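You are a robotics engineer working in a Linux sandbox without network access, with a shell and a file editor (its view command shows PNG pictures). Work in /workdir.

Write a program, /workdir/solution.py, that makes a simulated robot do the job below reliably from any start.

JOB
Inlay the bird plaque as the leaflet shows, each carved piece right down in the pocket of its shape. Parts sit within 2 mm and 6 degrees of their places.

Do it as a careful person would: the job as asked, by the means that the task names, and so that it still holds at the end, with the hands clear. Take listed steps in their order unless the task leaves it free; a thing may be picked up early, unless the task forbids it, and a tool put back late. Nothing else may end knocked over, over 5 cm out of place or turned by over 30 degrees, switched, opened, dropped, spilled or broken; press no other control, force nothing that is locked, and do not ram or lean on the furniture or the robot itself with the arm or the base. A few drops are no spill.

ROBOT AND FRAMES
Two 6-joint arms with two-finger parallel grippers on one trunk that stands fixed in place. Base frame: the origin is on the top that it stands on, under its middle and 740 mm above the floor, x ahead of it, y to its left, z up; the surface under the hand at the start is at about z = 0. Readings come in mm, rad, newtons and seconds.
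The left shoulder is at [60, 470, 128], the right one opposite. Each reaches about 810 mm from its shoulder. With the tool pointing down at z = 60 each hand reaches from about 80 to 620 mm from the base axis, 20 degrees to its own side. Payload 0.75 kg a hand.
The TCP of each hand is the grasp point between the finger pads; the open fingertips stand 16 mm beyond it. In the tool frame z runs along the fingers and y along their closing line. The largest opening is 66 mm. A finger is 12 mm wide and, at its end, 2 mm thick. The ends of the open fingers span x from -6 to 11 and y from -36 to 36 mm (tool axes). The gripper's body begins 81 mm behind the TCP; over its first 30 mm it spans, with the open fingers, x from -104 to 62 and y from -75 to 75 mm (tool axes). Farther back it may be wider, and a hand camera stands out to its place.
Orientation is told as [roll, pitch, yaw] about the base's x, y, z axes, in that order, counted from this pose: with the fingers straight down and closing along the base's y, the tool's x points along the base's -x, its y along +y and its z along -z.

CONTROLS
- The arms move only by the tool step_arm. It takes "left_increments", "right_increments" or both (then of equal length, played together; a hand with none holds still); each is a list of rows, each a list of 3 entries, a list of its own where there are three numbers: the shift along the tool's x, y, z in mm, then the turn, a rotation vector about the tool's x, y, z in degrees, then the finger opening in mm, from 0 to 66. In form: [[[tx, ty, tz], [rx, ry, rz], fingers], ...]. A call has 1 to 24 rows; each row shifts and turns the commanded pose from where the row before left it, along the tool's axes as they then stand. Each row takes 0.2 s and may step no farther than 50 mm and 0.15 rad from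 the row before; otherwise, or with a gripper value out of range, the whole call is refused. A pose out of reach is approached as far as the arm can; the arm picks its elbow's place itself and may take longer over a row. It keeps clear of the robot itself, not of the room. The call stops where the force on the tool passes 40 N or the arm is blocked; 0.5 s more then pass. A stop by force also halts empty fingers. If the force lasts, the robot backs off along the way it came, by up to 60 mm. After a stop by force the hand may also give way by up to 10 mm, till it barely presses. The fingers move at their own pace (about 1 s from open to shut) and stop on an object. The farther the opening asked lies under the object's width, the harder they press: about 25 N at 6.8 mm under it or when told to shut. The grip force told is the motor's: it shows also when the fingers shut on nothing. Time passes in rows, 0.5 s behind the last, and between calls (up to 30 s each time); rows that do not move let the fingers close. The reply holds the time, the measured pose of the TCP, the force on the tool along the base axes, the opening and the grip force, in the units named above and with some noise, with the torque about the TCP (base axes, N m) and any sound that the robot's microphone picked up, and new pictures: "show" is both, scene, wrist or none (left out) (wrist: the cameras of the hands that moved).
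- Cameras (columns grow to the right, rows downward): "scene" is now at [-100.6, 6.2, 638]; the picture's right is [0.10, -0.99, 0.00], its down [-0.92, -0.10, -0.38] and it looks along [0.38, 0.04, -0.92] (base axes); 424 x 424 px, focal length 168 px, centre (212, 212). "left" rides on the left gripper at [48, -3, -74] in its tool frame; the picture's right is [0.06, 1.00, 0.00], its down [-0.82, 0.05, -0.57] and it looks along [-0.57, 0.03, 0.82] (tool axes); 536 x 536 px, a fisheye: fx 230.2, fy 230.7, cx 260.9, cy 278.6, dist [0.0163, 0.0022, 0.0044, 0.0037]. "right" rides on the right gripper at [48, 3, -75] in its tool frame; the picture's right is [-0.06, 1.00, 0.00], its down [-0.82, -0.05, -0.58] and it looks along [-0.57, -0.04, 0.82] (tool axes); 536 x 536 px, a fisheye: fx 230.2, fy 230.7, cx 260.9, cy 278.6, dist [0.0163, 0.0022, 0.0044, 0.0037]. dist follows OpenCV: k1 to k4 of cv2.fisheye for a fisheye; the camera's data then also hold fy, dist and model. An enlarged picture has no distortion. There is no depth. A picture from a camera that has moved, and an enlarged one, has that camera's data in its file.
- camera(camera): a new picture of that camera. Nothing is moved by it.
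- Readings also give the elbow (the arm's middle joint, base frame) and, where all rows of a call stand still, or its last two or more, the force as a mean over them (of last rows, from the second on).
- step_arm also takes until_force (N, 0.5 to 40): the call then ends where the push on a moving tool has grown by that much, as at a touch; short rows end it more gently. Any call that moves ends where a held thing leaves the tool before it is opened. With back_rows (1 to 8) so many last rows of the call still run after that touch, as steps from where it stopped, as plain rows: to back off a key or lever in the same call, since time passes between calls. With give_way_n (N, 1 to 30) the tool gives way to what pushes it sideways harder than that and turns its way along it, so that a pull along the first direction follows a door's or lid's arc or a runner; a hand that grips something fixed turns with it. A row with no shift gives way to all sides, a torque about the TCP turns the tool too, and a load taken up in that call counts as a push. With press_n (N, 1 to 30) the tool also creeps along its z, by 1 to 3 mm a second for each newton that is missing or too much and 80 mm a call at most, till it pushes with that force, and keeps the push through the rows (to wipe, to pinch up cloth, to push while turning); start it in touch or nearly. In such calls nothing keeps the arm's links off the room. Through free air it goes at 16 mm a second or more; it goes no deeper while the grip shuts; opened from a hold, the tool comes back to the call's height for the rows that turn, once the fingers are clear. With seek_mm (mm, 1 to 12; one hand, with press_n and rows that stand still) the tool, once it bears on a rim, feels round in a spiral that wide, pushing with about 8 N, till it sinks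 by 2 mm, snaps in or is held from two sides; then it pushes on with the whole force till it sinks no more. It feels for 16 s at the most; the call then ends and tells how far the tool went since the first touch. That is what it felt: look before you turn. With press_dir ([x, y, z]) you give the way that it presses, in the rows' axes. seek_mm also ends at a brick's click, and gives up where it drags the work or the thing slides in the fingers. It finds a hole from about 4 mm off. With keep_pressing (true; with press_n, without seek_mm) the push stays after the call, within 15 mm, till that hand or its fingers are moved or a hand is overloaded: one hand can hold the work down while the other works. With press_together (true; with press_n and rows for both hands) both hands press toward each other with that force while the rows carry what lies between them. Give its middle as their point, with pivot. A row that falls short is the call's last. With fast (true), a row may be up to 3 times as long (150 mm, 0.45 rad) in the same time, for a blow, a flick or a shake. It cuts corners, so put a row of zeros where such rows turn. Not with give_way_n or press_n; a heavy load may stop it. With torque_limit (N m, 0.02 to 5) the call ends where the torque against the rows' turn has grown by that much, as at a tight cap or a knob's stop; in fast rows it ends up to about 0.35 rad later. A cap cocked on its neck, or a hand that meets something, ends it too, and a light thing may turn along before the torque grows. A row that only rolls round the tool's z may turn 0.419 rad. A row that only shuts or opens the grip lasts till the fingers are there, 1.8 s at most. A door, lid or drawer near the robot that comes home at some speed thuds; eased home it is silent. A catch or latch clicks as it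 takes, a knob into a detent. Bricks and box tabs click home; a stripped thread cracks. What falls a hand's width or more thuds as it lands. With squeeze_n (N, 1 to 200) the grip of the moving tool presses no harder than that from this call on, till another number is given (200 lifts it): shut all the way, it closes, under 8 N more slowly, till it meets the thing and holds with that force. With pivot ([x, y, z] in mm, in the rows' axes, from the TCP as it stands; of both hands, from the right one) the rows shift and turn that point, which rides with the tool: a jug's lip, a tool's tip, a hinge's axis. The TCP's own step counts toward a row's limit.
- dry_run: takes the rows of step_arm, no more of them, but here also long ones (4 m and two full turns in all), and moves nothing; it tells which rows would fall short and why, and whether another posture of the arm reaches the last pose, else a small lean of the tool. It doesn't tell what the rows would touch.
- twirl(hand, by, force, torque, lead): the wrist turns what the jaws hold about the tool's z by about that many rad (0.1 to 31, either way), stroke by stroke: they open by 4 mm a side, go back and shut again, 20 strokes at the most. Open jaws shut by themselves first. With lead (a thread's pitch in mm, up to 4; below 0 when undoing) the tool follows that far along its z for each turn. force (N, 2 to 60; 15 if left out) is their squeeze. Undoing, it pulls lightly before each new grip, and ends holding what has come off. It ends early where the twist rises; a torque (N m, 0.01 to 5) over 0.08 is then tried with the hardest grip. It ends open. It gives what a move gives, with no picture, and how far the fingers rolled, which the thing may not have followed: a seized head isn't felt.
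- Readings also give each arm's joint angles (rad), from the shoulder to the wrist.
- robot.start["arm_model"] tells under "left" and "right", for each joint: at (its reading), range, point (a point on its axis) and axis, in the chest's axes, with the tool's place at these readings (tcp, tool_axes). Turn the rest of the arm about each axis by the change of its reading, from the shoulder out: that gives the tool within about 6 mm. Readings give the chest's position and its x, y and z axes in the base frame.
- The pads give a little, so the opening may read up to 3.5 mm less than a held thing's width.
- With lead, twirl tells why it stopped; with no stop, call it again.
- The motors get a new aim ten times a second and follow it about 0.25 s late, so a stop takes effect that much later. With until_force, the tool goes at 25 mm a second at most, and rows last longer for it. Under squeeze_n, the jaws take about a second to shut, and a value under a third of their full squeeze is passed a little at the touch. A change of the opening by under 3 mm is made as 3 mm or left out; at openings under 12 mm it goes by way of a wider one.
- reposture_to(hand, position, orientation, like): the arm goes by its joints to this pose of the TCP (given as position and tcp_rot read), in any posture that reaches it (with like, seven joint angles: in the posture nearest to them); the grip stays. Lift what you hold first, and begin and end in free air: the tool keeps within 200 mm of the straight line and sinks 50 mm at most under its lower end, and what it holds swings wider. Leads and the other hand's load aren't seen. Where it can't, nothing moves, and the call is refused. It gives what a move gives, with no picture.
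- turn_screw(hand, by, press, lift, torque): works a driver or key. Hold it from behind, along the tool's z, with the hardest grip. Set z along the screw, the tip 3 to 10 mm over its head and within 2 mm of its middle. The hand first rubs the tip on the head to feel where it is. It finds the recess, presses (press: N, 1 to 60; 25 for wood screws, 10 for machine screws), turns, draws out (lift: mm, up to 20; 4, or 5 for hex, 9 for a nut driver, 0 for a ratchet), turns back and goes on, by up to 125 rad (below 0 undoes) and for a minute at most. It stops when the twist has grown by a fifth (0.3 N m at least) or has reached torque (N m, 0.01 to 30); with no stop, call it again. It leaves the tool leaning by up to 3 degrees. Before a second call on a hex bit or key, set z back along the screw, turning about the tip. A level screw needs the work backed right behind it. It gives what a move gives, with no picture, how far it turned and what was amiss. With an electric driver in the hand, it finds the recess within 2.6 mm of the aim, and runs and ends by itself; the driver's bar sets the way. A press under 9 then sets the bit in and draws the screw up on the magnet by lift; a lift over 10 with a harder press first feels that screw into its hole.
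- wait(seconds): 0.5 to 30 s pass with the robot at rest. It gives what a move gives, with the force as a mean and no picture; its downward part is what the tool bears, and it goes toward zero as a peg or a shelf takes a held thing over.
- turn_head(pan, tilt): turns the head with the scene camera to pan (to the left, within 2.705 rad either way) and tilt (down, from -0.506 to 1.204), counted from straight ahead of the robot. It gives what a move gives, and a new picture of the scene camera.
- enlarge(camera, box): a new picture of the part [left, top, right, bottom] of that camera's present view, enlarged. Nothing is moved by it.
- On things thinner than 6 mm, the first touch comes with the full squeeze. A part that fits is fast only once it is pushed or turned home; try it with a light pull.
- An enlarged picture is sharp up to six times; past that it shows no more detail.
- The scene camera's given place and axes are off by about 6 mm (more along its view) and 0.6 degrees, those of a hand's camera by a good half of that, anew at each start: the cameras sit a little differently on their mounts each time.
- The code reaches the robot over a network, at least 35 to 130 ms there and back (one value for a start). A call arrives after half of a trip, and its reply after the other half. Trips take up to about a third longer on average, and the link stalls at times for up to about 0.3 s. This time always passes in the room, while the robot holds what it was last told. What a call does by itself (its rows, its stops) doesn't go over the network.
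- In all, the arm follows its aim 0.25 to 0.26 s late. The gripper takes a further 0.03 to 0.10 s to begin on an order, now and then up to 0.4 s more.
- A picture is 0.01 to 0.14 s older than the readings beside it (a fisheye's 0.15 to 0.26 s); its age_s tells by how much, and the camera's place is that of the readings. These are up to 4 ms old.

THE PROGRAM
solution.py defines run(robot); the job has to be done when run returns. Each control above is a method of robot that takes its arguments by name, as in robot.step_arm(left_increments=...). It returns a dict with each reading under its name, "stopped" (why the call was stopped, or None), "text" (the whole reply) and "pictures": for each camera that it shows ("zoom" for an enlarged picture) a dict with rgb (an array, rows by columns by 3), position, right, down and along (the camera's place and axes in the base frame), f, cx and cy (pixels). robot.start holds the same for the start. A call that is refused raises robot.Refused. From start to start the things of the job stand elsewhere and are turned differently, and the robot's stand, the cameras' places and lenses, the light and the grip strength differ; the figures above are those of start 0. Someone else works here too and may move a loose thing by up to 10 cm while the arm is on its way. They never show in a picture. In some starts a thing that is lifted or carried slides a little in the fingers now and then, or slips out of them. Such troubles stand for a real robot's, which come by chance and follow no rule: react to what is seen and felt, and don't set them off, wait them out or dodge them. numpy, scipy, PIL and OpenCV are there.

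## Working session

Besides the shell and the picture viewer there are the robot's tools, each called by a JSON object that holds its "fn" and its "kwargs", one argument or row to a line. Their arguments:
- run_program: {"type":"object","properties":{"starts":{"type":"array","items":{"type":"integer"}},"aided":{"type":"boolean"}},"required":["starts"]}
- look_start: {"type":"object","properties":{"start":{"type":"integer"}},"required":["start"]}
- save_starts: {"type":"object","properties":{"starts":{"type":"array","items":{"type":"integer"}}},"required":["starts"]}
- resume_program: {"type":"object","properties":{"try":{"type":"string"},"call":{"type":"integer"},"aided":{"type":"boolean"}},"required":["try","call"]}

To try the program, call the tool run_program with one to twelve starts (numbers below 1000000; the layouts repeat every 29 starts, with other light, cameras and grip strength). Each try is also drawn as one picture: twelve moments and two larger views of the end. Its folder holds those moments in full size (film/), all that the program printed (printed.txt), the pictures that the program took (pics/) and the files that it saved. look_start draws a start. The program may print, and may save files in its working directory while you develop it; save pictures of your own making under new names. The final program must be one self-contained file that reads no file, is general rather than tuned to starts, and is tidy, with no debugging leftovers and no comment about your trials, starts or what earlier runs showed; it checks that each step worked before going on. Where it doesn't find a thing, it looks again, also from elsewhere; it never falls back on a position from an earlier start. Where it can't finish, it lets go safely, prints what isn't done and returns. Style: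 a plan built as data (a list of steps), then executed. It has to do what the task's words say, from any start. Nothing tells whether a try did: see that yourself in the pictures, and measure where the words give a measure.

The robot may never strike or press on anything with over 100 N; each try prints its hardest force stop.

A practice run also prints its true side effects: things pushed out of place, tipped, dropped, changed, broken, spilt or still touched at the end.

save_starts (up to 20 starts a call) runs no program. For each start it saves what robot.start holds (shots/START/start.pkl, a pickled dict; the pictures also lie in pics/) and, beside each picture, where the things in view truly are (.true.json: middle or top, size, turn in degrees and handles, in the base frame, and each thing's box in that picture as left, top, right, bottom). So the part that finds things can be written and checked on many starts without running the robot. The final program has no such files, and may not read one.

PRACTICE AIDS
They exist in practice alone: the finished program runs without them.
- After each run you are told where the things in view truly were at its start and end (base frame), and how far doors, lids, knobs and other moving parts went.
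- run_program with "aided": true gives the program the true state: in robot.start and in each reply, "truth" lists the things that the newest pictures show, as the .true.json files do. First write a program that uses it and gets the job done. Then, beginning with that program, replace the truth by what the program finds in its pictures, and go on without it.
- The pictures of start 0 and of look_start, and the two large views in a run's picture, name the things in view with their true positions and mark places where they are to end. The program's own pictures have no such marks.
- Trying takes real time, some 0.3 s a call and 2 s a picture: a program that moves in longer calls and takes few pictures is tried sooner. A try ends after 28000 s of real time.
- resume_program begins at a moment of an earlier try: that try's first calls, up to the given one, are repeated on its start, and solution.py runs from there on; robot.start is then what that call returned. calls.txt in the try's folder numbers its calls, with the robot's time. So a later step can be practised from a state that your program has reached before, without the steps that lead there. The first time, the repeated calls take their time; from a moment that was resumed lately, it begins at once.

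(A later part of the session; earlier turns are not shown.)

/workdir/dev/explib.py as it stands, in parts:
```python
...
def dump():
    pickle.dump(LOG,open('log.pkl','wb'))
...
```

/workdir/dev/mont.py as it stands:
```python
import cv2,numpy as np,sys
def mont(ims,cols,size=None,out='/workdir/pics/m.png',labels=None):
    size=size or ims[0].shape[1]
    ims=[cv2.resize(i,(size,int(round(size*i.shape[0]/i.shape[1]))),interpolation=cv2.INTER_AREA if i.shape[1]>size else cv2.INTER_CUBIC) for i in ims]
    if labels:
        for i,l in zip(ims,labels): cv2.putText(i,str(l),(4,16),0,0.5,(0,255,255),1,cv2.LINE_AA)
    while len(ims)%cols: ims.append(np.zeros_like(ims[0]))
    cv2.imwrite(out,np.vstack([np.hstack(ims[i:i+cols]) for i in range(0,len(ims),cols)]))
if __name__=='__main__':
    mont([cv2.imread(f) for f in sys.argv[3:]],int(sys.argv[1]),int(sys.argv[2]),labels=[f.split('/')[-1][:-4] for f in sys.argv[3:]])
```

{"fn": "run_program", "kwargs": {
  "starts": [23],
  "aided": true
}}

```text
start 23: the program ran to its end; ended at 173 s after 183 calls; force stops 0; side effects: none; picture: runs/007_start23/film.png
truly, at the start (base frame, mm): walnut plaque middle [258.0, 36.0, 12.0], turned -82.0 degrees; bird body middle [401.0, 350.0, 16.0], turned -102.0 degrees; bird wing middle [411.0, 245.0, 15.0], turned -65.0 degrees; bird tail middle [325.0, 234.0, 16.0], turned -125.0 degrees; branch middle [282.0, 351.0, 15.0], turned -80.0 degrees; long leaf middle [399.0, -185.0, 15.0], turned -90.0 degrees; long leaf middle [399.0, -262.0, 15.0], turned -105.0 degrees; long leaf middle [399.0, -338.0, 15.0], turned -150.0 degrees; short leaf middle [294.0, -186.0, 15.0], turned -120.0 degrees; short leaf middle [295.0, -262.0, 15.0], turned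 -80.0 degrees; short leaf middle [295.0, -337.0, 15.0], turned -25.0 degrees; berry middle [240.0, 364.0, 15.0], turned 68.0 degrees; berry middle [260.0, 215.0, 15.0], turned -90.0 degrees; leaf tray middle [354.0, -263.0, 8.0], turned -90.0 degrees; bird tray middle [355.0, 305.0, 8.0], turned -90.0 degrees; leaflet middle [610.0, 0.0, 133.0], turned -92.0 degrees
truly, at the end (base frame, mm): walnut plaque middle [258.0, 36.0, 12.0], turned -82.0 degrees; bird body middle [401.0, 350.0, 16.0], turned -102.0 degrees; bird wing middle [411.0, 245.0, 15.0], turned -65.0 degrees; bird tail middle [325.0, 234.0, 16.0], turned -125.0 degrees; branch middle [282.0, 351.0, 15.0], turned -80.0 degrees; long leaf middle [399.0, -185.0, 15.0], turned -90.0 degrees; long leaf middle [399.0, -262.0, 15.0], turned -105.0 degrees; long leaf middle [399.0, -338.0, 15.0], turned -150.0 degrees; short leaf middle [294.0, -186.0, 15.0], turned -120.0 degrees; short leaf middle [295.0, -262.0, 15.0], turned -80.0 degrees; short leaf middle [295.0, -337.0, 15.0], turned -25.0 degrees; berry middle [240.0, 364.0, 15.0], turned 68.0 degrees; berry middle [260.0, 215.0, 15.0], turned -90.0 degrees; leaf tray middle [354.0, -263.0, 8.0], turned -90.0 degrees; bird tray middle [355.0, 305.0, 8.0], turned -90.0 degrees; duster middle [321.0, -521.0, 19.0], its own corners [[269.0, -541.0, 7.0], [227.0, -470.0, 1.0], [316.0, -547.0, 44.0], [369.0, -599.0, 1.0]], 21% lying open
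9 358.7  58. ] [ 0.   0.  -2.6] got [290.8, 357.2, 60.1] [0.002, -0.007, -2.599] F [-3.0, 0.0, -1.6] w 65.5 None
left t 142.0 cmd [263.9 397.6  58. ] [ 0.  -0.4 -1.2] got [263.4, 394.5, 60.8] [0.002, -0.412, -1.217] F [2.3, 0.0, 0.0] w 65.5 None
left t 143.0 cmd [263.9 397.6  58. ] [ 0.  -0.4 -1.2] got [263.0, 394.5, 60.8] [0.002, -0.412, -1.213] F [1.6, -0.1, 0.2] w 65.5 None
skip [232. 351.  58.]
skip [263.88211228 304.3980457   58.        ]
skip [np.float64(263.8821122761663), np.float64(367.6019542983613), 100]
left t 145.6 cmd [308. 215.  60.] [0. 0. 0.] got [306.2, 217.2, 61.2] [0.002, 0.0, -0.003] F [-1.5, 2.2, 0.0] w 65.5 None
left t 146.6 cmd [308. 215.  60.] [0. 0. 0.] got [306.5, 216.7, 61.3] [0.002, 0.0, -0.003] F [-2.0, 1.5, -0.6] w 65.5 None
left t 149.2 cmd [256.  200.5  58. ] [0.  0.  1.3] got [257.5, 199.3, 58.5] [0.002, -0.004, 1.294] F [0.8, -1.4, -1.3] w 65.5 None
left t 150.2 cmd [256.  200.5  58. ] [0.  0.  1.3] got [257.2, 199.8, 58.5] [0.004, -0.005, 1.295] F [1.9, -1.3, -0.7] w 65.5 None
left t 152.8 cmd [245. 215.  58.] [0. 0. 0.] got [246.7, 213.3, 59.1] [0.007, 0.0, 0.005] F [1.1, -1.6, -1.5] w 65.5 None
left t 153.8 cmd [245. 215.  58.] [0. 0. 0.] got [246.6, 213.4, 59.1] [0.007, 0.0, 0.003] F [1.6, -3.1, -1.2] w 65.5 None
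left t 156.4 cmd [256.  229.5  58. ] [ 0.   0.  -1.3] got [254.4, 226.7, 59.5] [0.002, 0.002, -1.3] F [1.8, -2.7, -0.8] w 65.5 None
left t 157.3 cmd [256.  229.5  58. ] [ 0.   0.  -1.3] got [254.8, 227.9, 59.4] [0.0, 0.003, -1.302] F [1.1, -2.5, -1.1] w 65.5 None
left t 160.2 cmd [272.9 222.7  58. ] [ 0.   0.  -2.6] got [268.7, 223.3, 60.0] [0.0, -0.004, -2.604] F [-2.0, 1.8, -0.1] w 65.5 None
left t 161.1 cmd [272.9 222.7  58. ] [ 0.   0.  -2.6] got [269.0, 223.3, 60.1] [0.0, -0.003, -2.606] F [-1.7, 1.2, -0.8] w 65.5 None
skip [241.88211228 261.6019543   58.        ]
left t 166.0 cmd [210. 215.  58.] [ 0.  -0.4  0. ] got [210.2, 218.5, 59.3] [0.002, -0.4, -0.002] F [-1.0, 1.8, 0.1] w 65.5 None
left t 166.9 cmd [210. 215.  58.] [ 0.  -0.4  0. ] got [210.4, 218.3, 59.6] [0.002, -0.4, 0.0] F [-1.0, 2.5, 0.2] w 65.5 None
left t 169.5 cmd [241.9 168.4  58. ] [ 0.  -0.4  1.2] got [239.8, 169.5, 61.3] [-0.003, -0.405, 1.184] F [-0.3, 2.7, -0.1] w 65.5 None
left t 170.5 cmd [241.9 168.4  58. ] [ 0.  -0.4  1.2] got [239.8, 169.1, 61.4] [-0.003, -0.405, 1.184] F [-0.8, 2.9, 0.6] w 65.5 None
left t 173.1 cmd [241.9 138.4 100. ] [0. 0. 0.] got [239.2, 140.6, 95.1] [0.023, 0.007, 0.002] F [-0.8, -0.5, -1.4] w 65.5 None
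```

```bash
cd /workdir; python3 -c "
import sys,pickle; sys.path.insert(0,'dev')
from mont import *
L=pickle.load(open('runs/007_start23/log.pkl','rb'))
S=[(t,o['pictures']['zoom']['rgb'][...,::-1].copy()) for t,o in L if 'plaque' not in t and 'zoom' in o['pictures']]
mont([s[1] for s in S],7,270,labels=[s[0] for s in S])
"
```

```text
(no output)
```

View /workdir/pics/m.png

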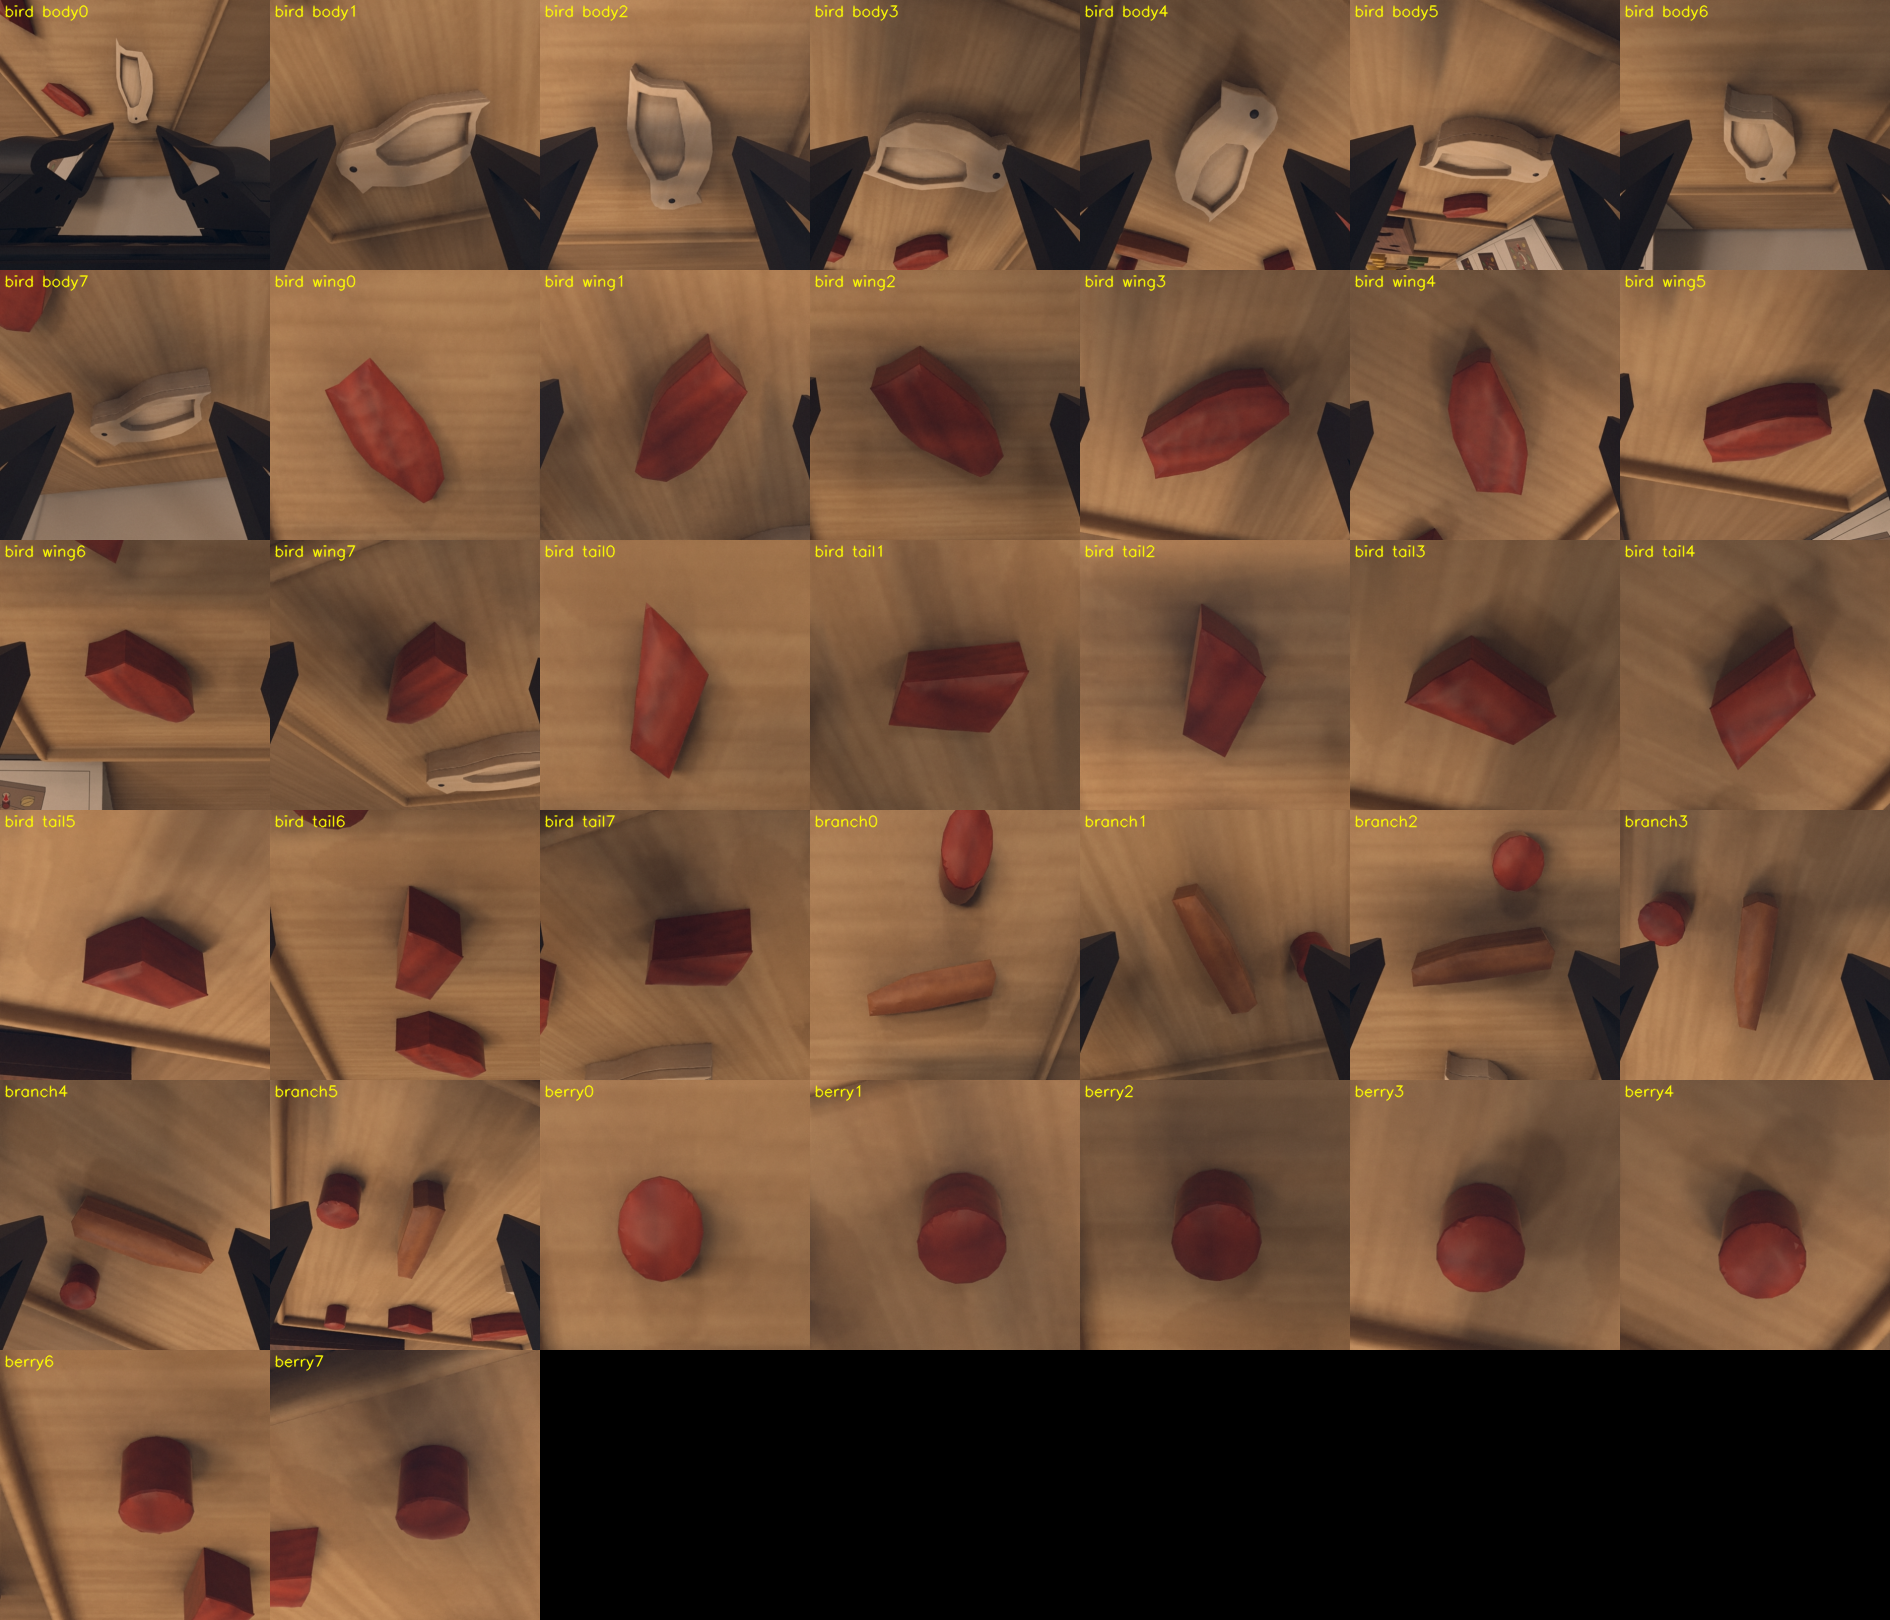

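```bash
cd /workdir; cat > dev/vis0.py <<'E'
import numpy as np, cv2, pickle, sys
from scipy.spatial.transform import Rotation as Rot
from scipy.optimize import least_squares
from scipy.ndimage import map_coordinates
from mont import mont
def SE(R=None,p=None):
    T=np.eye(4)
    if R is not None: T[:3,:3]=R
    if p is not None: T[:3,3]=p
    return T
def ex(v): return SE(Rot.from_rotvec(v[3:6]).as_matrix(),v[:3])
def ap(T,P): return np.asarray(P,float)@T[:3,:3].T+T[:3,3]
inv=np.linalg.inv
def Rz(a): return Rot.from_euler('z',a).as_matrix()
class Cam:
    def __init__(s,c):
        s.rgb=c['rgb']; U,_,V=np.linalg.svd(np.c_[c['right'],c['down'],c['along']])
        s.T=SE(U@V,c['position']); s.f=np.array([c['f'],c.get('fy',c['f'])]); s.c=np.array([c['cx'],c['cy']])-0.5; s.k=c.get('dist')
        s.n=s.rgb.shape[0]
    def proj(s,P):
        if s.k is None: return P[...,:2]/np.maximum(P[...,2:],1e-3)*s.f+s.c
        r=np.hypot(P[...,0],P[...,1])+1e-9; t=np.arctan2(r,P[...,2]); k=s.k; t2=t*t
        return P[...,:2]*(t*(1+t2*(k[0]+t2*(k[1]+t2*(k[2]+t2*k[3]))))/r)[...,None]*s.f+s.c
    def ray(s,uv):
        m=(np.asarray(uv,float)-s.c)/s.f
        if s.k is None: d=np.concatenate([m,np.ones_like(m[...,:1])],-1); return d/np.linalg.norm(d,axis=-1,keepdims=True)
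        td=np.linalg.norm(m,axis=-1)+1e-9; t=td.copy(); k=s.k
        for _ in range(8): t2=t*t; t=td/(1+t2*(k[0]+t2*(k[1]+t2*(k[2]+t2*k[3]))))
        return np.concatenate([m*(np.sin(t)/td)[...,None],np.cos(t)[...,None]],-1)
def rectify(cam,Tco,lim,res,z=0):
    xs=np.arange(lim[0],lim[1],1/res); ys=np.arange(lim[3],lim[2],-1/res)
    X,Y=np.meshgrid(xs,ys); uv=cam.proj(ap(Tco,np.stack([X,Y,np.full_like(X,z)],-1))).astype(np.float32)
    return cv2.remap(cam.rgb,uv[...,0],uv[...,1],cv2.INTER_CUBIC)
def groups(path):
    G={}
    for t,o in pickle.load(open(path,'rb')):
        G.setdefault(t,[]).append(o)
    return G
def cams(os_): return [Cam(list(o['pictures'].values())[0]) for o in os_]
def truth(o,name): return [t for t in o['truth'] if t['name']==name]
E
cat > dev/m1.py <<'E'
from vis0 import *
G=groups('/workdir/runs/007_start23/log.pkl')
ims=[]
for k in G:
    if 'plaque' not in k: continue
    C=cams(G[k]); To=SE(Rz(np.radians(-82)),[258,36,24])
    print(k,[np.abs(c.T-C[0].T).max().round(3) for c in C],[round(c.f[0]) for c in C])
    ims.append(rectify(C[0],inv(C[0].T)@To,(-130,130,-130,130),2)[...,::-1].copy())
mont(ims,3)
E
cd dev; python3 m1.py
```

```text
plaque0 [np.float64(0.0), np.float64(0.0), np.float64(0.0), np.float64(0.0), np.float64(0.0), np.float64(0.0), np.float64(0.0), np.float64(0.0), np.float64(0.0), np.float64(0.1)] [230, 553, 673, 588, 722, 870, 766, 710, 844, 756]
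plaque1 [np.float64(0.0), np.float64(0.1), np.float64(0.1), np.float64(0.1), np.float64(0.1), np.float64(0.1), np.float64(0.1), np.float64(0.1), np.float64(0.1), np.float64(0.1)] [230, 611, 821, 637, 722, 876, 749, 680, 767, 697]
plaque2 [np.float64(0.0), np.float64(0.0), np.float64(0.0), np.float64(0.0), np.float64(0.0), np.float64(0.0), np.float64(0.0), np.float64(0.0), np.float64(0.0), np.float64(0.0)] [230, 670, 721, 576, 798, 895, 731, 735, 791, 637]
plaque3 [np.float64(0.0), np.float64(0.0), np.float64(0.0), np.float64(0.0), np.float64(0.0), np.float64(0.0), np.float64(0.0), np.float64(0.0), np.float64(0.0), np.float64(0.0)] [230, 518, 537, 236, 778, 843, 631, 818, 855, 675]
plaque4 [np.float64(0.0), np.float64(0.0), np.float64(0.0), np.float64(0.0), np.float64(0.0), np.float64(0.0), np.float64(0.0), np.float64(0.0), np.float64(0.0), np.float64(0.0)] [230, 448, 675, 704, 576, 857, 852, 523, 743, 774]
plaque5 [np.float64(0.0), np.float64(0.0), np.float64(0.0), np.float64(0.1), np.float64(0.1), np.float64(0.1), np.float64(0.1), np.float64(0.1), np.float64(0.1), np.float64(0.1)] [230, 308, 239, 246, 488, 721, 746, 648, 853, 870]
```

View /workdir/pics/m.png

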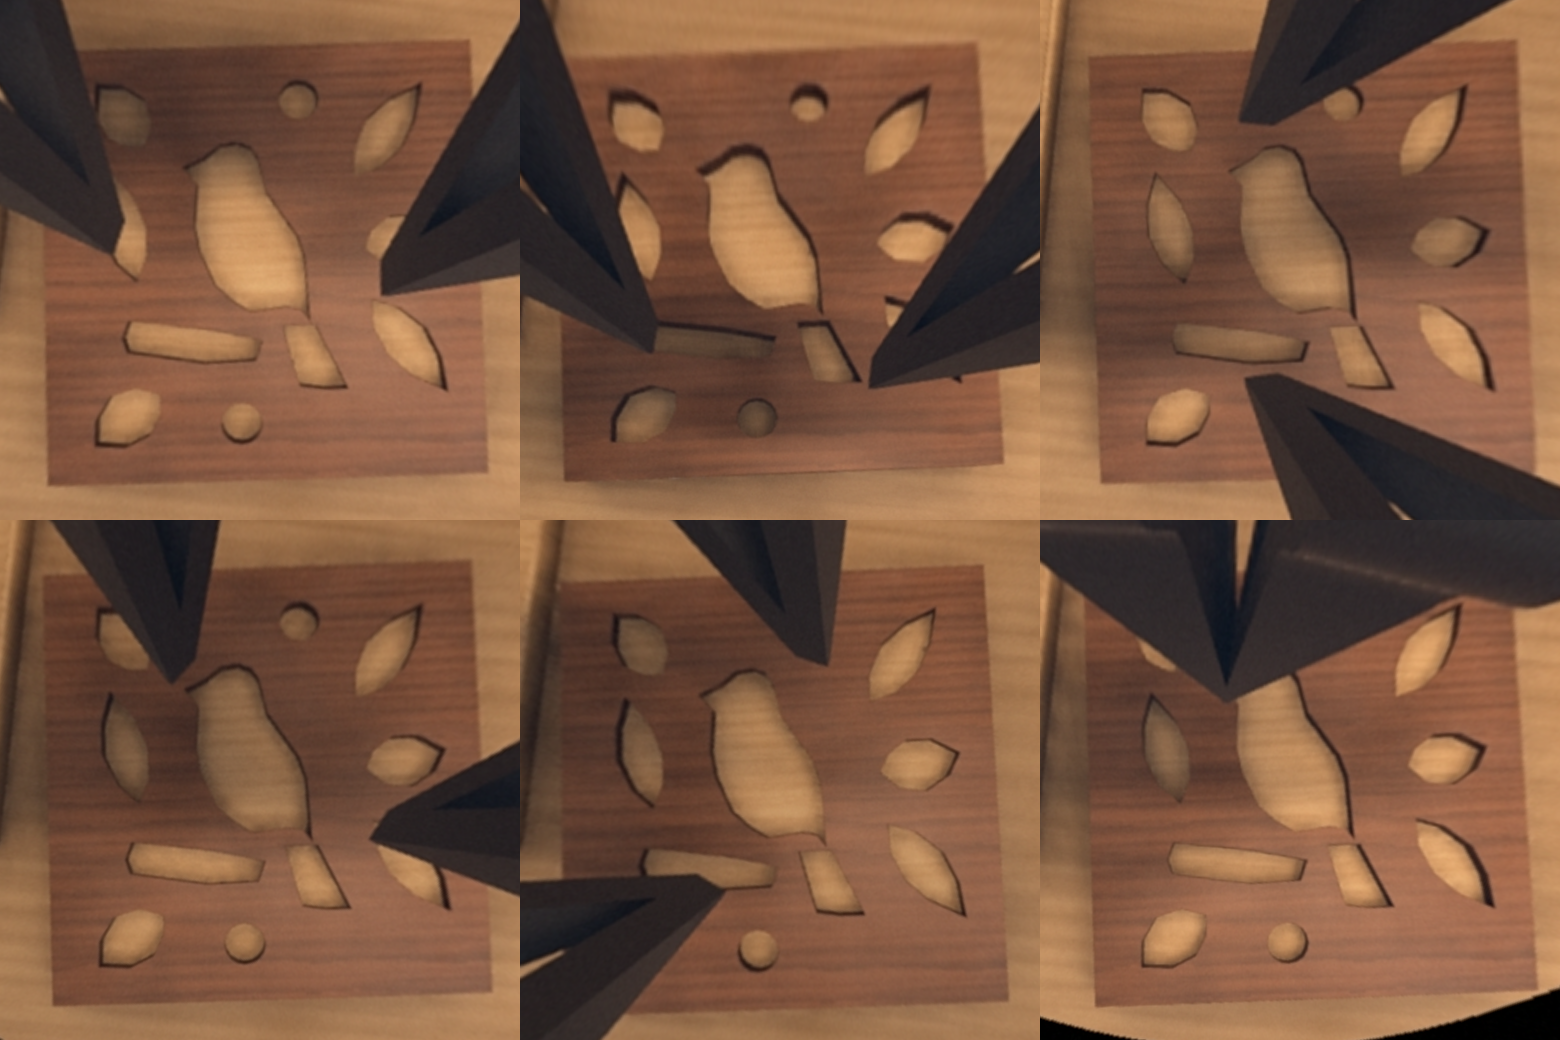

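```bash
cd /workdir/dev; cat >> vis0.py <<'E'
def seg_samples(A,B,step,trim=0.0):
    A=np.asarray(A,float);B=np.asarray(B,float); L=np.linalg.norm(B-A); n=max(1,int(round((L-2*trim)/step)))
    u=(np.arange(n)+.5)/n; u=(trim+u*(L-2*trim))/L if L>3*trim else np.array([.5])
    return u
def profile(cam,img,Tco,P,D,half,st=0.5):
    uv=cam.proj(ap(Tco,P)); t=cam.proj(ap(Tco,P+0.05*D))-uv; t/=np.linalg.norm(t,axis=1,keepdims=True)+1e-12
    n=np.c_[-t[:,1],t[:,0]]   # to the right of travel as seen from the camera
    s=np.arange(-half,half+1e-6,st)
    pr=0
    for o in (-1,0,1):
        q=uv[:,None]+n[:,None]*s[None,:,None]+o*t[:,None]
        pr=pr+map_coordinates(img,[q[...,1],q[...,0]],order=1,cval=np.nan)/3
    return uv,n,s,pr
def peak(s,g):
    g=np.nan_to_num(g,nan=-9); i=np.clip(g.argmax(1),1,len(s)-2); r=np.arange(len(g))
    a,b,c=g[r,i-1],g[r,i],g[r,i+1]; d=np.clip(0.5*(a-c)/np.minimum(a-2*b+c,-1e-9),-1,1)
    return s[i]+d*(s[1]-s[0]),b,(g.argmax(1)==i)
def feat(cam,sig=0.7):
    return cv2.GaussianBlur(cam.rgb[...,1].astype(np.float32),(0,0),sig)
E
cat > m2.py <<'E'
from vis0 import *
G=groups('/workdir/runs/007_start23/log.pkl')
sq=np.array([[-105,-105,0],[105,-105,0],[105,105,0],[-105,105,0.]])
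P=[];D=[]
for i in range(4):
    A,B=sq[i],sq[(i+1)%4]; u=seg_samples(A,B,3); P.append(A+u[:,None]*(B-A)); D.append(np.tile((B-A)/210,(len(u),1)))
P=np.vstack(P);D=np.vstack(D)
poses={}; ims=[]
for k in G:
    if 'plaque' not in k: continue
    C=cams(G[k]); T=inv(C[0].T)@SE(Rz(np.radians(-82)),[258,36,24])@ex([3,1,0,0,0,0.035])
    for it,(cs,half) in enumerate([(C[:1],8),(C[:1],4),(C[:1],2),(C[1:],5),(C[1:],3)]):
        M=[]
        for c in cs:
            f=feat(c); uv,n,s,pr=profile(c,f,T,P,D,half); g=np.gradient(pr,s,axis=1); d,b,okk=peak(s,g)
            m=okk&(b>4)&(pr.min(1)>40)&np.isfinite(pr).all(1)
            M.append((c,P[m],uv[m]+n[m]*d[m,None],n[m]))
        def res(v): return np.concatenate([((c.proj(ap(T@ex(v),p))-q)*n).sum(1) for c,p,q,n in M])
        r=least_squares(res,np.zeros(6),loss='cauchy',f_scale=half/6,x_scale=[1,1,1,.01,.01,.01]); T=T@ex(r.x)
        print(k,len(r.fun),np.median(np.abs(r.fun)).round(3),r.x.round(3))
    poses[k]=T
    acc=0;W=0
    for c in C[1:]:
        im=rectify(c,T,(-110,110,-110,110),8).astype(np.float32)
        rgb=c.rgb; c.rgb=np.ones(rgb.shape[:2],np.float32); w=rectify(c,T,(-110,110,-110,110),8); c.rgb=rgb
        w=(w>0.999)*c.f[0]**4*1e-9; acc=acc+im*w[...,None]; W=W+w
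    im=(acc/(W[...,None]+1e-9)).clip(0,255).astype(np.uint8)[...,::-1]
    cv2.imwrite(f'/workdir/pics/rect_{k}.png',im); ims.append(im)
pickle.dump(poses,open('poses23.pkl','wb'))
A=np.stack(ims).astype(float); 
med=np.median(A,0); cv2.imwrite('/workdir/pics/m.png',np.clip(med*1.5,0,255).astype(np.uint8))
E
python3 m2.py | awk 'NR%5==3||NR%5==0||NR%5==4'
```

```text
plaque0 215 0.09 [ 0.013  0.002 -0.013  0.     0.    -0.   ]
plaque0 319 0.106 [-0.089  0.013  0.167 -0.001 -0.001 -0.   ]
plaque0 319 0.083 [-0.001  0.003 -0.004 -0.    -0.    -0.   ]
plaque1 198 0.155 [-0.006 -0.084  0.038  0.     0.     0.001]
plaque1 303 0.157 [ 0.099  0.669 -0.043 -0.002  0.    -0.   ]
plaque1 325 0.139 [ 0.004 -0.003 -0.001  0.    -0.     0.   ]
plaque2 188 0.105 [ 0.017 -0.001 -0.005 -0.     0.    -0.   ]
plaque2 287 0.124 [-0.019 -0.08   0.12  -0.001 -0.001  0.   ]
plaque2 290 0.097 [ 0.001  0.005 -0.002 -0.    -0.    -0.   ]
plaque3 218 0.095 [ 0.009  0.003 -0.004 -0.     0.    -0.   ]
plaque3 363 0.079 [ 0.044 -0.061  0.266 -0.     0.    -0.   ]
plaque3 363 0.073 [ 0.003 -0.    -0.     0.     0.    -0.   ]
plaque4 192 0.086 [ 0.002  0.035 -0.02  -0.    -0.    -0.   ]
plaque4 326 0.071 [ 0.013 -0.013  0.117  0.    -0.001 -0.   ]
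plaque4 326 0.065 [-0.001  0.004  0.001 -0.    -0.    -0.   ]
plaque5 189 0.092 [-0.013  0.009  0.01   0.    -0.     0.   ]
plaque5 375 0.106 [-0.14  -0.173  0.115  0.    -0.004  0.   ]
plaque5 374 0.093 [-0.001  0.002 -0.004 -0.    -0.     0.   ]
```

View /workdir/pics/m.png

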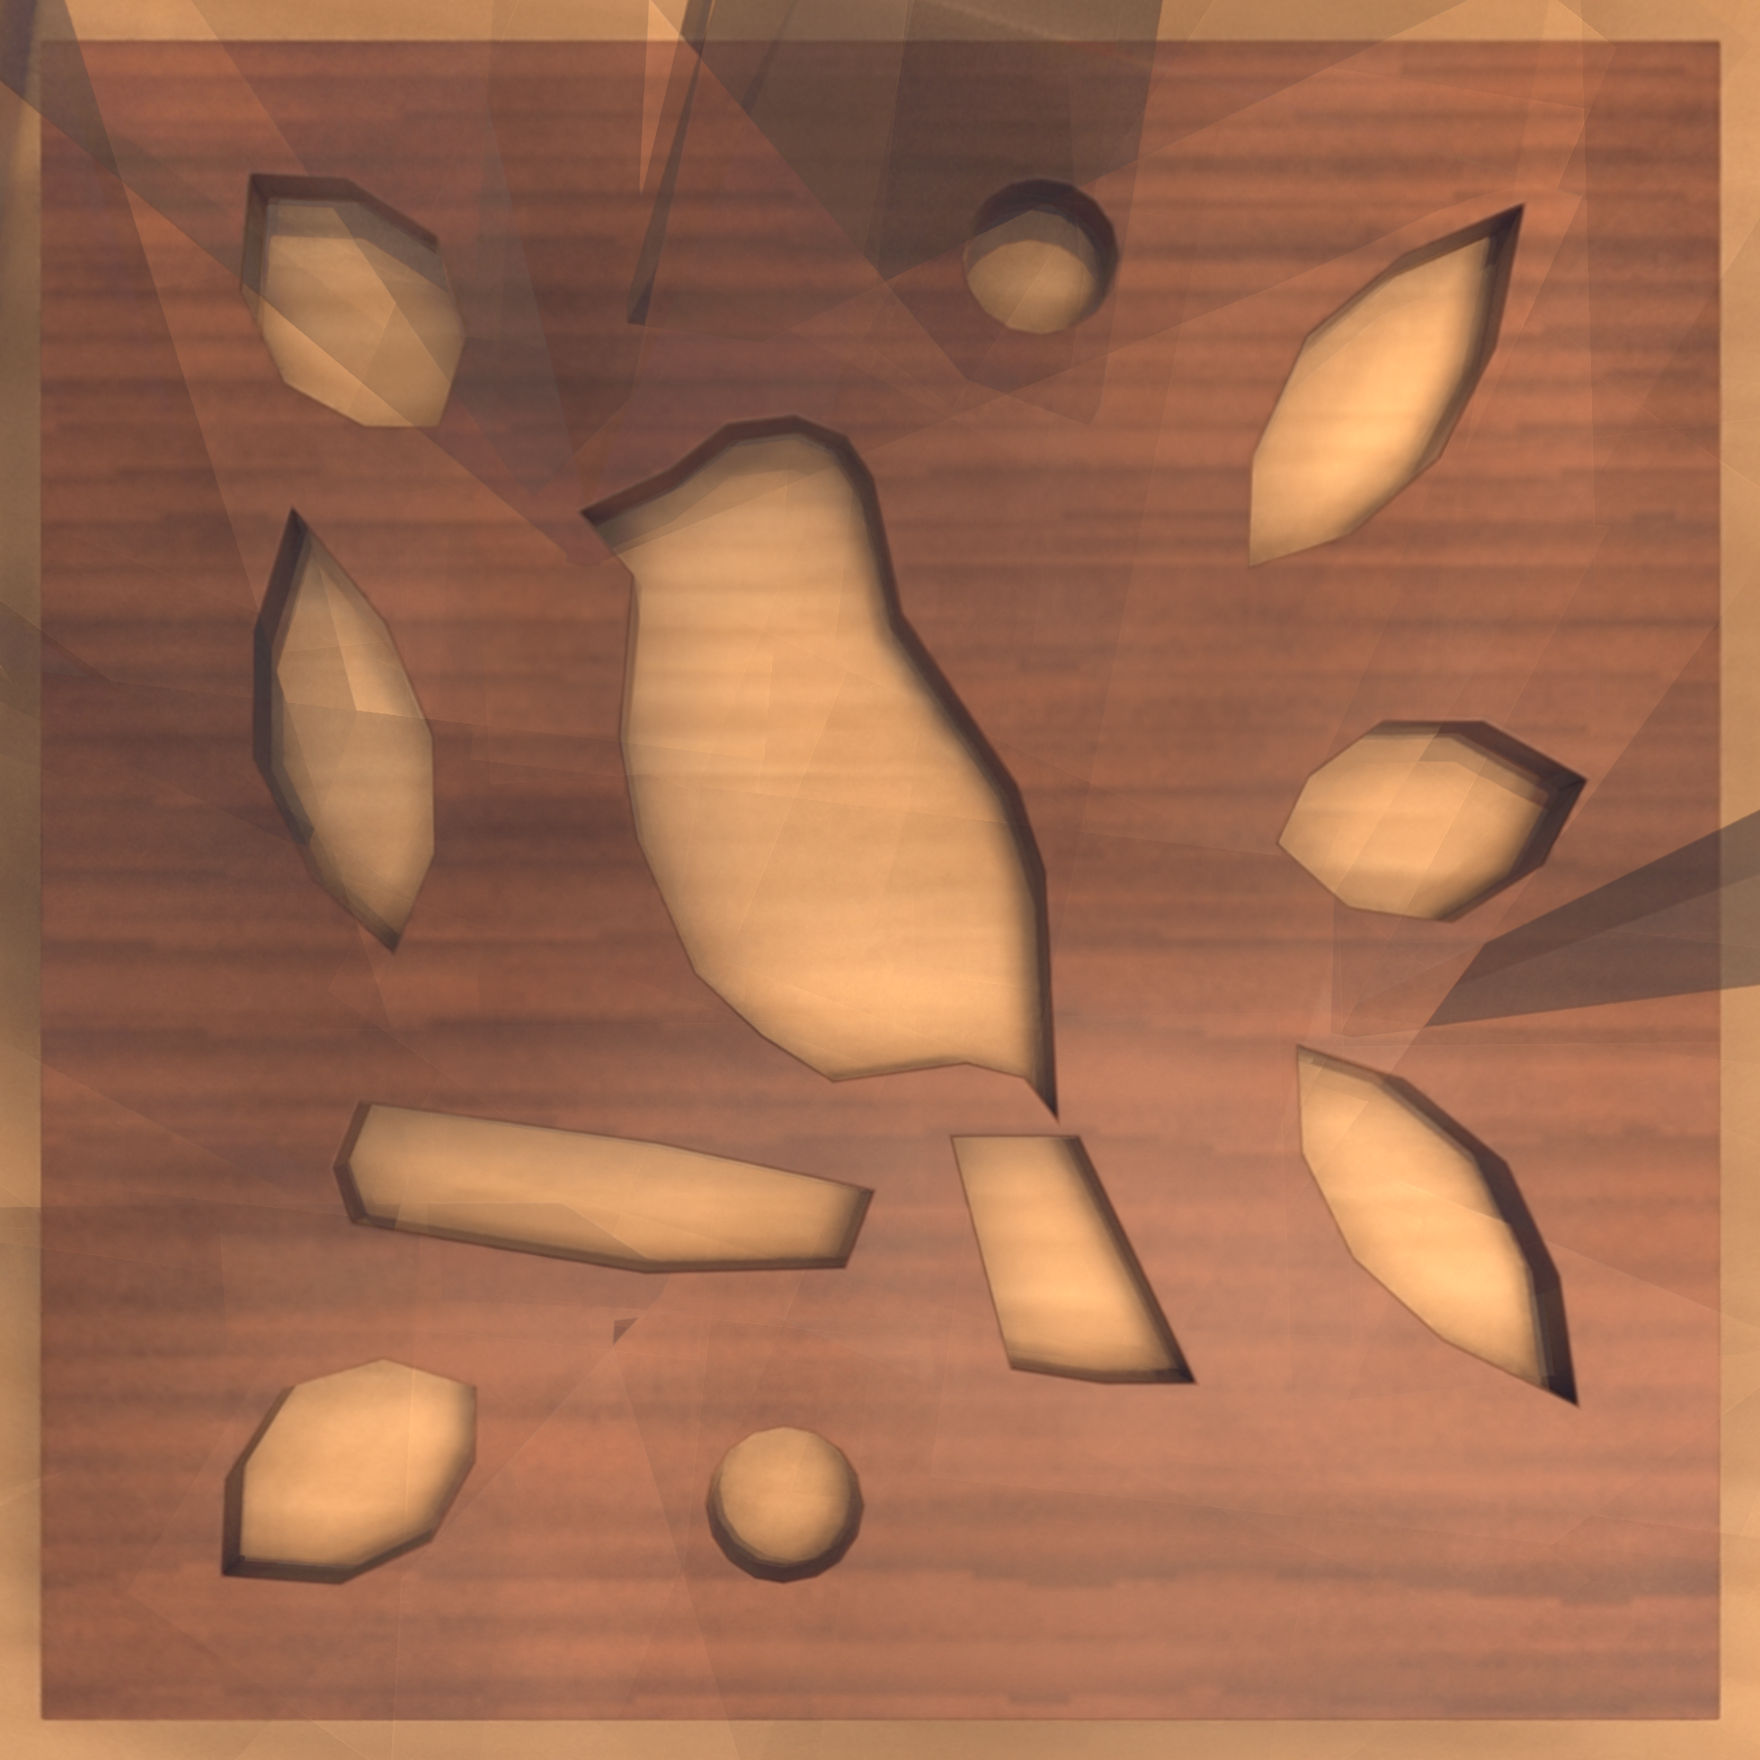

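```bash
cd /workdir/dev; cat > m3.py <<'E'
from vis0 import *
from scipy.sparse import lil_matrix
px={'body':[(581,512),(632,578),(619,741),(636,840),(694,972),(762,1036),(833,1082),(967,1064),(1025,1080),(1059,1123),(1046,872),(1017,783),(903,613),(874,478),(848,437),(795,415),(729,424),(668,472)],
'tail':[(950,1135),(1010,1370),(1104,1384),(1197,1384),(1080,1135)],
'branch':[(360,1101),(333,1166),(351,1223),(646,1274),(846,1268),(875,1190),(655,1142)],
'L1':[(293,507),(254,632),(254,766),(312,879),(395,954),(434,854),(433,737),(386,623)],
'L2':[(1525,203),(1402,256),(1305,339),(1252,457),(1249,567),(1347,536),(1440,458),(1497,348)],
'L3':[(1580,1409),(1561,1278),(1508,1162),(1404,1078),(1296,1044),(1301,1152),(1353,1258),(1443,1340)],
'S1':[(249,173),(242,290),(285,383),(362,427),(440,428),(466,334),(437,238),(349,178)],
'S2':[(1588,780),(1484,720),(1383,720),(1309,776),(1278,843),(1349,907),(1450,922),(1546,865)],
'S3':[(221,1576),(342,1584),(431,1541),(475,1460),(477,1386),(384,1358),(292,1387),(226,1478)]}
a=np.arange(16)*np.pi/8
px['B1']=np.c_[1041+78*np.cos(a),257-78*np.sin(a)]; px['B2']=np.c_[785+78*np.cos(a),1504-78*np.sin(a)]
V={k:np.array(v,float)*[1/8,-1/8]+[-110,110] for k,v in px.items()}
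names=list(V); off=np.cumsum([0]+[len(V[k]) for k in names]); X=np.vstack([V[k] for k in names])
E=np.array([(off[j]+i,off[j]+(i+1)%len(V[k]),j) for j,k in enumerate(names) for i in range(len(V[k]))])
sq=np.array([[-105,-105],[105,-105],[105,105],[-105,105.]]); nv=len(X)
G=groups('/workdir/runs/007_start23/log.pkl'); poses=pickle.load(open('poses23.pkl','rb')); keys=list(poses)
C={k:cams(G[k])[1:] for k in keys}; F={k:[feat(c) for c in C[k]] for k in keys}
depth=6.
def inside(poly,pts): 
    c=poly.astype(np.float32); return np.array([cv2.pointPolygonTest(c,(float(x),float(y)),True) for x,y in pts])
for it,half in enumerate([7,4,3,3]):
    M=[]
    XX=np.vstack([X,sq])
    for ki,k in enumerate(keys):
        T=poses[k]; eye=inv(T)[:3,3]; S=[]
        for i,j,p in E:
            u=seg_samples(X[i],X[j],1.0,0.7); d=X[j]-X[i]; d/=np.linalg.norm(d); nin=np.array([-d[1],d[0]])
            P=X[i]+u[:,None]*(X[j]-X[i]); w=((eye[:2]-P)@nin)/eye[2]
            poly=X[off[p]:off[p+1]]
            if w.mean()>0.0:
                q=P+(eye[:2]-P)*depth/(eye[2]+depth); m=(inside(poly,q)>0.5); z=1
            else:
                q=P-(eye[:2]-P)*depth/eye[2]; m=inside(poly,q)>0.3; z=0
            for uu in u[m]: S.append((i,j,uu,z,-1))
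        for i in range(4):
            for uu in seg_samples(sq[i],sq[(i+1)%4],2,2): S.append((nv+i,nv+(i+1)%4,uu,0,1))
        S=np.array(S); I,J=S[:,0].astype(int),S[:,1].astype(int)
        P=np.c_[XX[I]+S[:,2:3]*(XX[J]-XX[I]),-depth*S[:,3]]; D=np.c_[XX[J]-XX[I],0*I]; D/=np.linalg.norm(D,axis=1,keepdims=True)
        for c,f in zip(C[k],F[k]):
            if c.f[0]<500: continue
            uv,n,s,pr=profile(c,f,T,P,D,half); g=np.gradient(pr,s,axis=1)*S[:,4:5]; d,b,okk=peak(s,g)
            hi=np.where(S[:,4]>0,pr[:,-1],pr[:,0])
            m=okk&(b>4)&(pr.min(1)>28)&(hi>75)&np.isfinite(pr).all(1)
            M.append((ki,c,I[m],J[m],S[m,2:3],S[m,3],uv[m]+n[m]*d[m,None],n[m]))
    def res(v):
        Xn=np.vstack([X+v[:2*nv].reshape(-1,2),sq]); dn=depth+v[2*nv]; Ts=[poses[k]@ex(v[2*nv+3+6*i:][:6]*[1,1,1,.01,.01,.01]) for i,k in enumerate(keys)]
        return np.concatenate([((c.proj(ap(Ts[ki],np.c_[Xn[I]+u*(Xn[J]-Xn[I]),-dn*z]))-q)*n).sum(1)+z*v[2*nv+1] for ki,c,I,J,u,z,q,n in M]+[v[:2*nv]*1.0,v[2*nv+2:2*nv+3]])
    r=least_squares(res,np.zeros(2*nv+3+6*len(keys)),loss='cauchy',f_scale=half/10,max_nfev=8); v=r.x
    X=X+v[:2*nv].reshape(-1,2); depth+=v[2*nv]
    for i,k in enumerate(keys): poses[k]=poses[k]@ex(v[2*nv+3+6*i:][:6]*[1,1,1,.01,.01,.01])
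    print(len(r.fun),np.median(np.abs(r.fun)),'depth',depth,'bias',v[2*nv+1],np.abs(v[:2*nv]).max(),flush=True)
V={k:X[off[j]:off[j+1]] for j,k in enumerate(names)}
pickle.dump((V,depth,poses),open('pockets.pkl','wb'))
np.set_printoptions(precision=2,suppress=True,linewidth=200)
for k in V: print(k,V[k].round(2).tolist())
E
time python3 m3.py
```

```text
9419 0.11077555663521896 depth 5.559047469803533 bias 0.0880729350531684 1.0277506026426264
8551 0.09583678852716976 depth 5.556943878337844 bias 0.10628088209156114 0.5158144564395969
8211 0.09078898671104264 depth 5.557158564898753 bias 0.09333321973247427 0.11681341582893719
8199 0.08960062538272624 depth 5.558443282471814 bias 0.09612985324724489 0.1508116896915233
body [[-37.43, 46.04], [-30.71, 38.08], [-32.49, 18.02], [-30.31, 5.2], [-23.07, -11.49], [-14.71, -19.31], [-5.9, -24.95], [10.86, -22.63], [18.3, -24.57], [22.04, -30.2], [20.42, 0.84], [17.03, 11.8], [2.59, 33.22], [-0.98, 50.18], [-4.24, 55.32], [-10.78, 58.0], [-19.06, 56.87], [-26.55, 51.05]]
tail [[9.02, -32.11], [16.4, -60.81], [27.75, -62.63], [39.17, -62.63], [24.58, -32.11]]
branch [[-65.01, -27.72], [-68.3, -35.84], [-66.07, -42.62], [-29.4, -48.78], [-4.27, -48.19], [-0.68, -38.89], [-27.96, -32.93]]
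L1 [[-73.48, 46.45], [-78.06, 31.04], [-78.06, 14.53], [-70.84, 0.28], [-60.83, -8.89], [-55.78, 3.5], [-56.08, 17.94], [-61.88, 31.9]]
L2 [[80.22, 84.47], [65.37, 78.03], [53.37, 67.88], [46.58, 52.98], [46.02, 39.22], [58.72, 43.36], [69.65, 52.99], [76.63, 66.38]]
L3 [[86.96, -65.45], [84.61, -49.49], [77.94, -35.25], [65.07, -24.75], [52.22, -20.77], [52.87, -33.96], [59.33, -47.14], [70.45, -57.27]]
S1 [[-78.66, 88.24], [-79.75, 73.39], [-74.43, 62.24], [-64.4, 56.84], [-55.25, 56.78], [-51.78, 68.2], [-55.4, 80.46], [-66.65, 87.62]]
S2 [[89.53, 11.79], [75.15, 19.84], [62.78, 19.71], [53.52, 12.82], [49.7, 4.7], [58.54, -3.25], [71.46, -5.1], [83.27, 2.75]]
S3 [[-82.25, -86.71], [-67.49, -87.78], [-56.28, -82.45], [-50.95, -72.19], [-50.78, -63.33], [-62.05, -59.84], [-74.52, -63.49], [-81.62, -74.74]]
B1 [[29.54, 78.03], [28.99, 81.43], [26.78, 84.72], [23.79, 86.7], [20.04, 87.46], [16.43, 86.81], [13.25, 84.74], [11.06, 81.62], [10.25, 77.93], [11.09, 74.22], [13.19, 71.07], [16.35, 69.02], [19.98, 68.36], [23.79, 69.08], [26.85, 71.23], [28.77, 74.2]]
B2 [[-2.57, -78.05], [-3.14, -74.26], [-5.35, -71.1], [-8.27, -69.1], [-11.93, -68.31], [-15.78, -69.11], [-18.66, -71.19], [-20.86, -74.43], [-21.57, -77.92], [-20.87, -81.74], [-18.73, -84.86], [-15.72, -86.92], [-11.95, -87.66], [-8.22, -86.88], [-5.16, -84.72], [-3.03, -81.65]]
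real	0m17.696s
user	0m24.686s
sys	0m0.352s
```

```bash
cd /workdir/dev; cat > m4.py <<'E'
from vis0 import *
np.set_printoptions(precision=2,suppress=True,linewidth=200)
V,depth,poses=pickle.load(open('pockets.pkl','rb'))
def cen(P):
    Q=np.roll(P,-1,0); w=P[:,0]*Q[:,1]-P[:,1]*Q[:,0]; return ((P+Q)*w[:,None]).sum(0)/(3*w.sum())
def R2(a): return np.array([[np.cos(a),-np.sin(a)],[np.sin(a),np.cos(a)]])
def inset(P,c):
    d=np.roll(P,-1,0)-P; d/=np.linalg.norm(d,axis=1,keepdims=True); n=np.c_[-d[:,1],d[:,0]]; m=np.roll(n,1,0)
    return P+c*(n+m)/(1+(n*m).sum(1))[:,None]
out={}
for ks in (['L1','L2','L3'],['S1','S2','S3']):
    A=[];info=[]
    for k in ks:
        P=V[k]; c=cen(P); d=P[0]-P[4]; a=np.arctan2(d[1],d[0]); A.append((P-c)@R2(a)); 
    M=np.mean(A,0)
    for k in ks:
        P=V[k]; 
        def res(v):
            Q=M@R2(v[2]).T+v[:2]; d=np.roll(Q,-1,0)-Q; d/=np.linalg.norm(d,axis=1,keepdims=True); n=np.c_[-d[:,1],d[:,0]]
            return np.r_[((P-Q)*n).sum(1),((np.roll(P,-1,0)-Q)*n).sum(1)]
        d=P[0]-P[4]; r=least_squares(res,[*cen(P),np.arctan2(d[1],d[0])]); print(k,r.x[:2],np.degrees(r.x[2]),np.abs(r.fun).max())
    print(M.round(2).tolist()); print(np.ptp(inset(M,.6),axis=0))
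for k in ['body','tail','branch']:
    P=V[k]; print(k,cen(P),np.ptp(inset(P,.6),axis=0))
for k in ['B1','B2']: print(cen(V[k]),np.linalg.norm(V[k]-cen(V[k]),axis=1).mean())
G=groups('/workdir/runs/007_start23/log.pkl')
ims=[]
for k in ['bird body0','bird body2','bird body4','bird wing0','bird wing2','bird wing4']:
    c=cams(G[k])[1]; t=truth(G[k][0],k[:-1])[0]
    To=SE(Rz(np.radians(t['yaw'])),[*t['centre'][:2],25]); ims.append(rectify(c,inv(c.T)@To,(-55,55,-55,55),5)[...,::-1].copy())
mont([np.clip(i*1.4,0,255).astype(np.uint8) for i in ims],3)
E
python3 m4.py
```

```text
L1 [-67.21  17.77] 102.9115034458316 0.18807743969469987
L2 [62.34 61.28] 52.888067711963075 0.09520950810392309
L3 [ 69.23 -42.21] -52.13575070318744 0.09257496151910687
[[29.29, -0.27], [15.24, 7.66], [-0.34, 11.2], [-16.23, 7.48], [-27.4, -0.27], [-16.5, -7.91], [-2.24, -10.85], [12.64, -8.32]]
[54.35 20.82]
S1 [-66.11  72.52] 126.4639476902779 0.3661155708253009
S2 [68.83  7.83] 10.349157715463818 0.7536107146402005
S3 [-66.58 -74.16] -143.45894993647772 0.3857771082873117
[[20.42, 0.56], [8.67, 10.51], [-3.49, 12.79], [-13.84, 7.78], [-19.21, 0.56], [-12.09, -8.94], [0.11, -13.27], [12.73, -8.2]]
[38.02 24.8 ]
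body [-7.53 13.47] [57.79 85.42]
tail [ 22.78 -48.04] [28.42 29.32]
branch [-36.39 -39.39] [66.16 19.79]
[19.95 77.91] 9.606790825328222
[-12.   -78.01] 9.608923673838035
```

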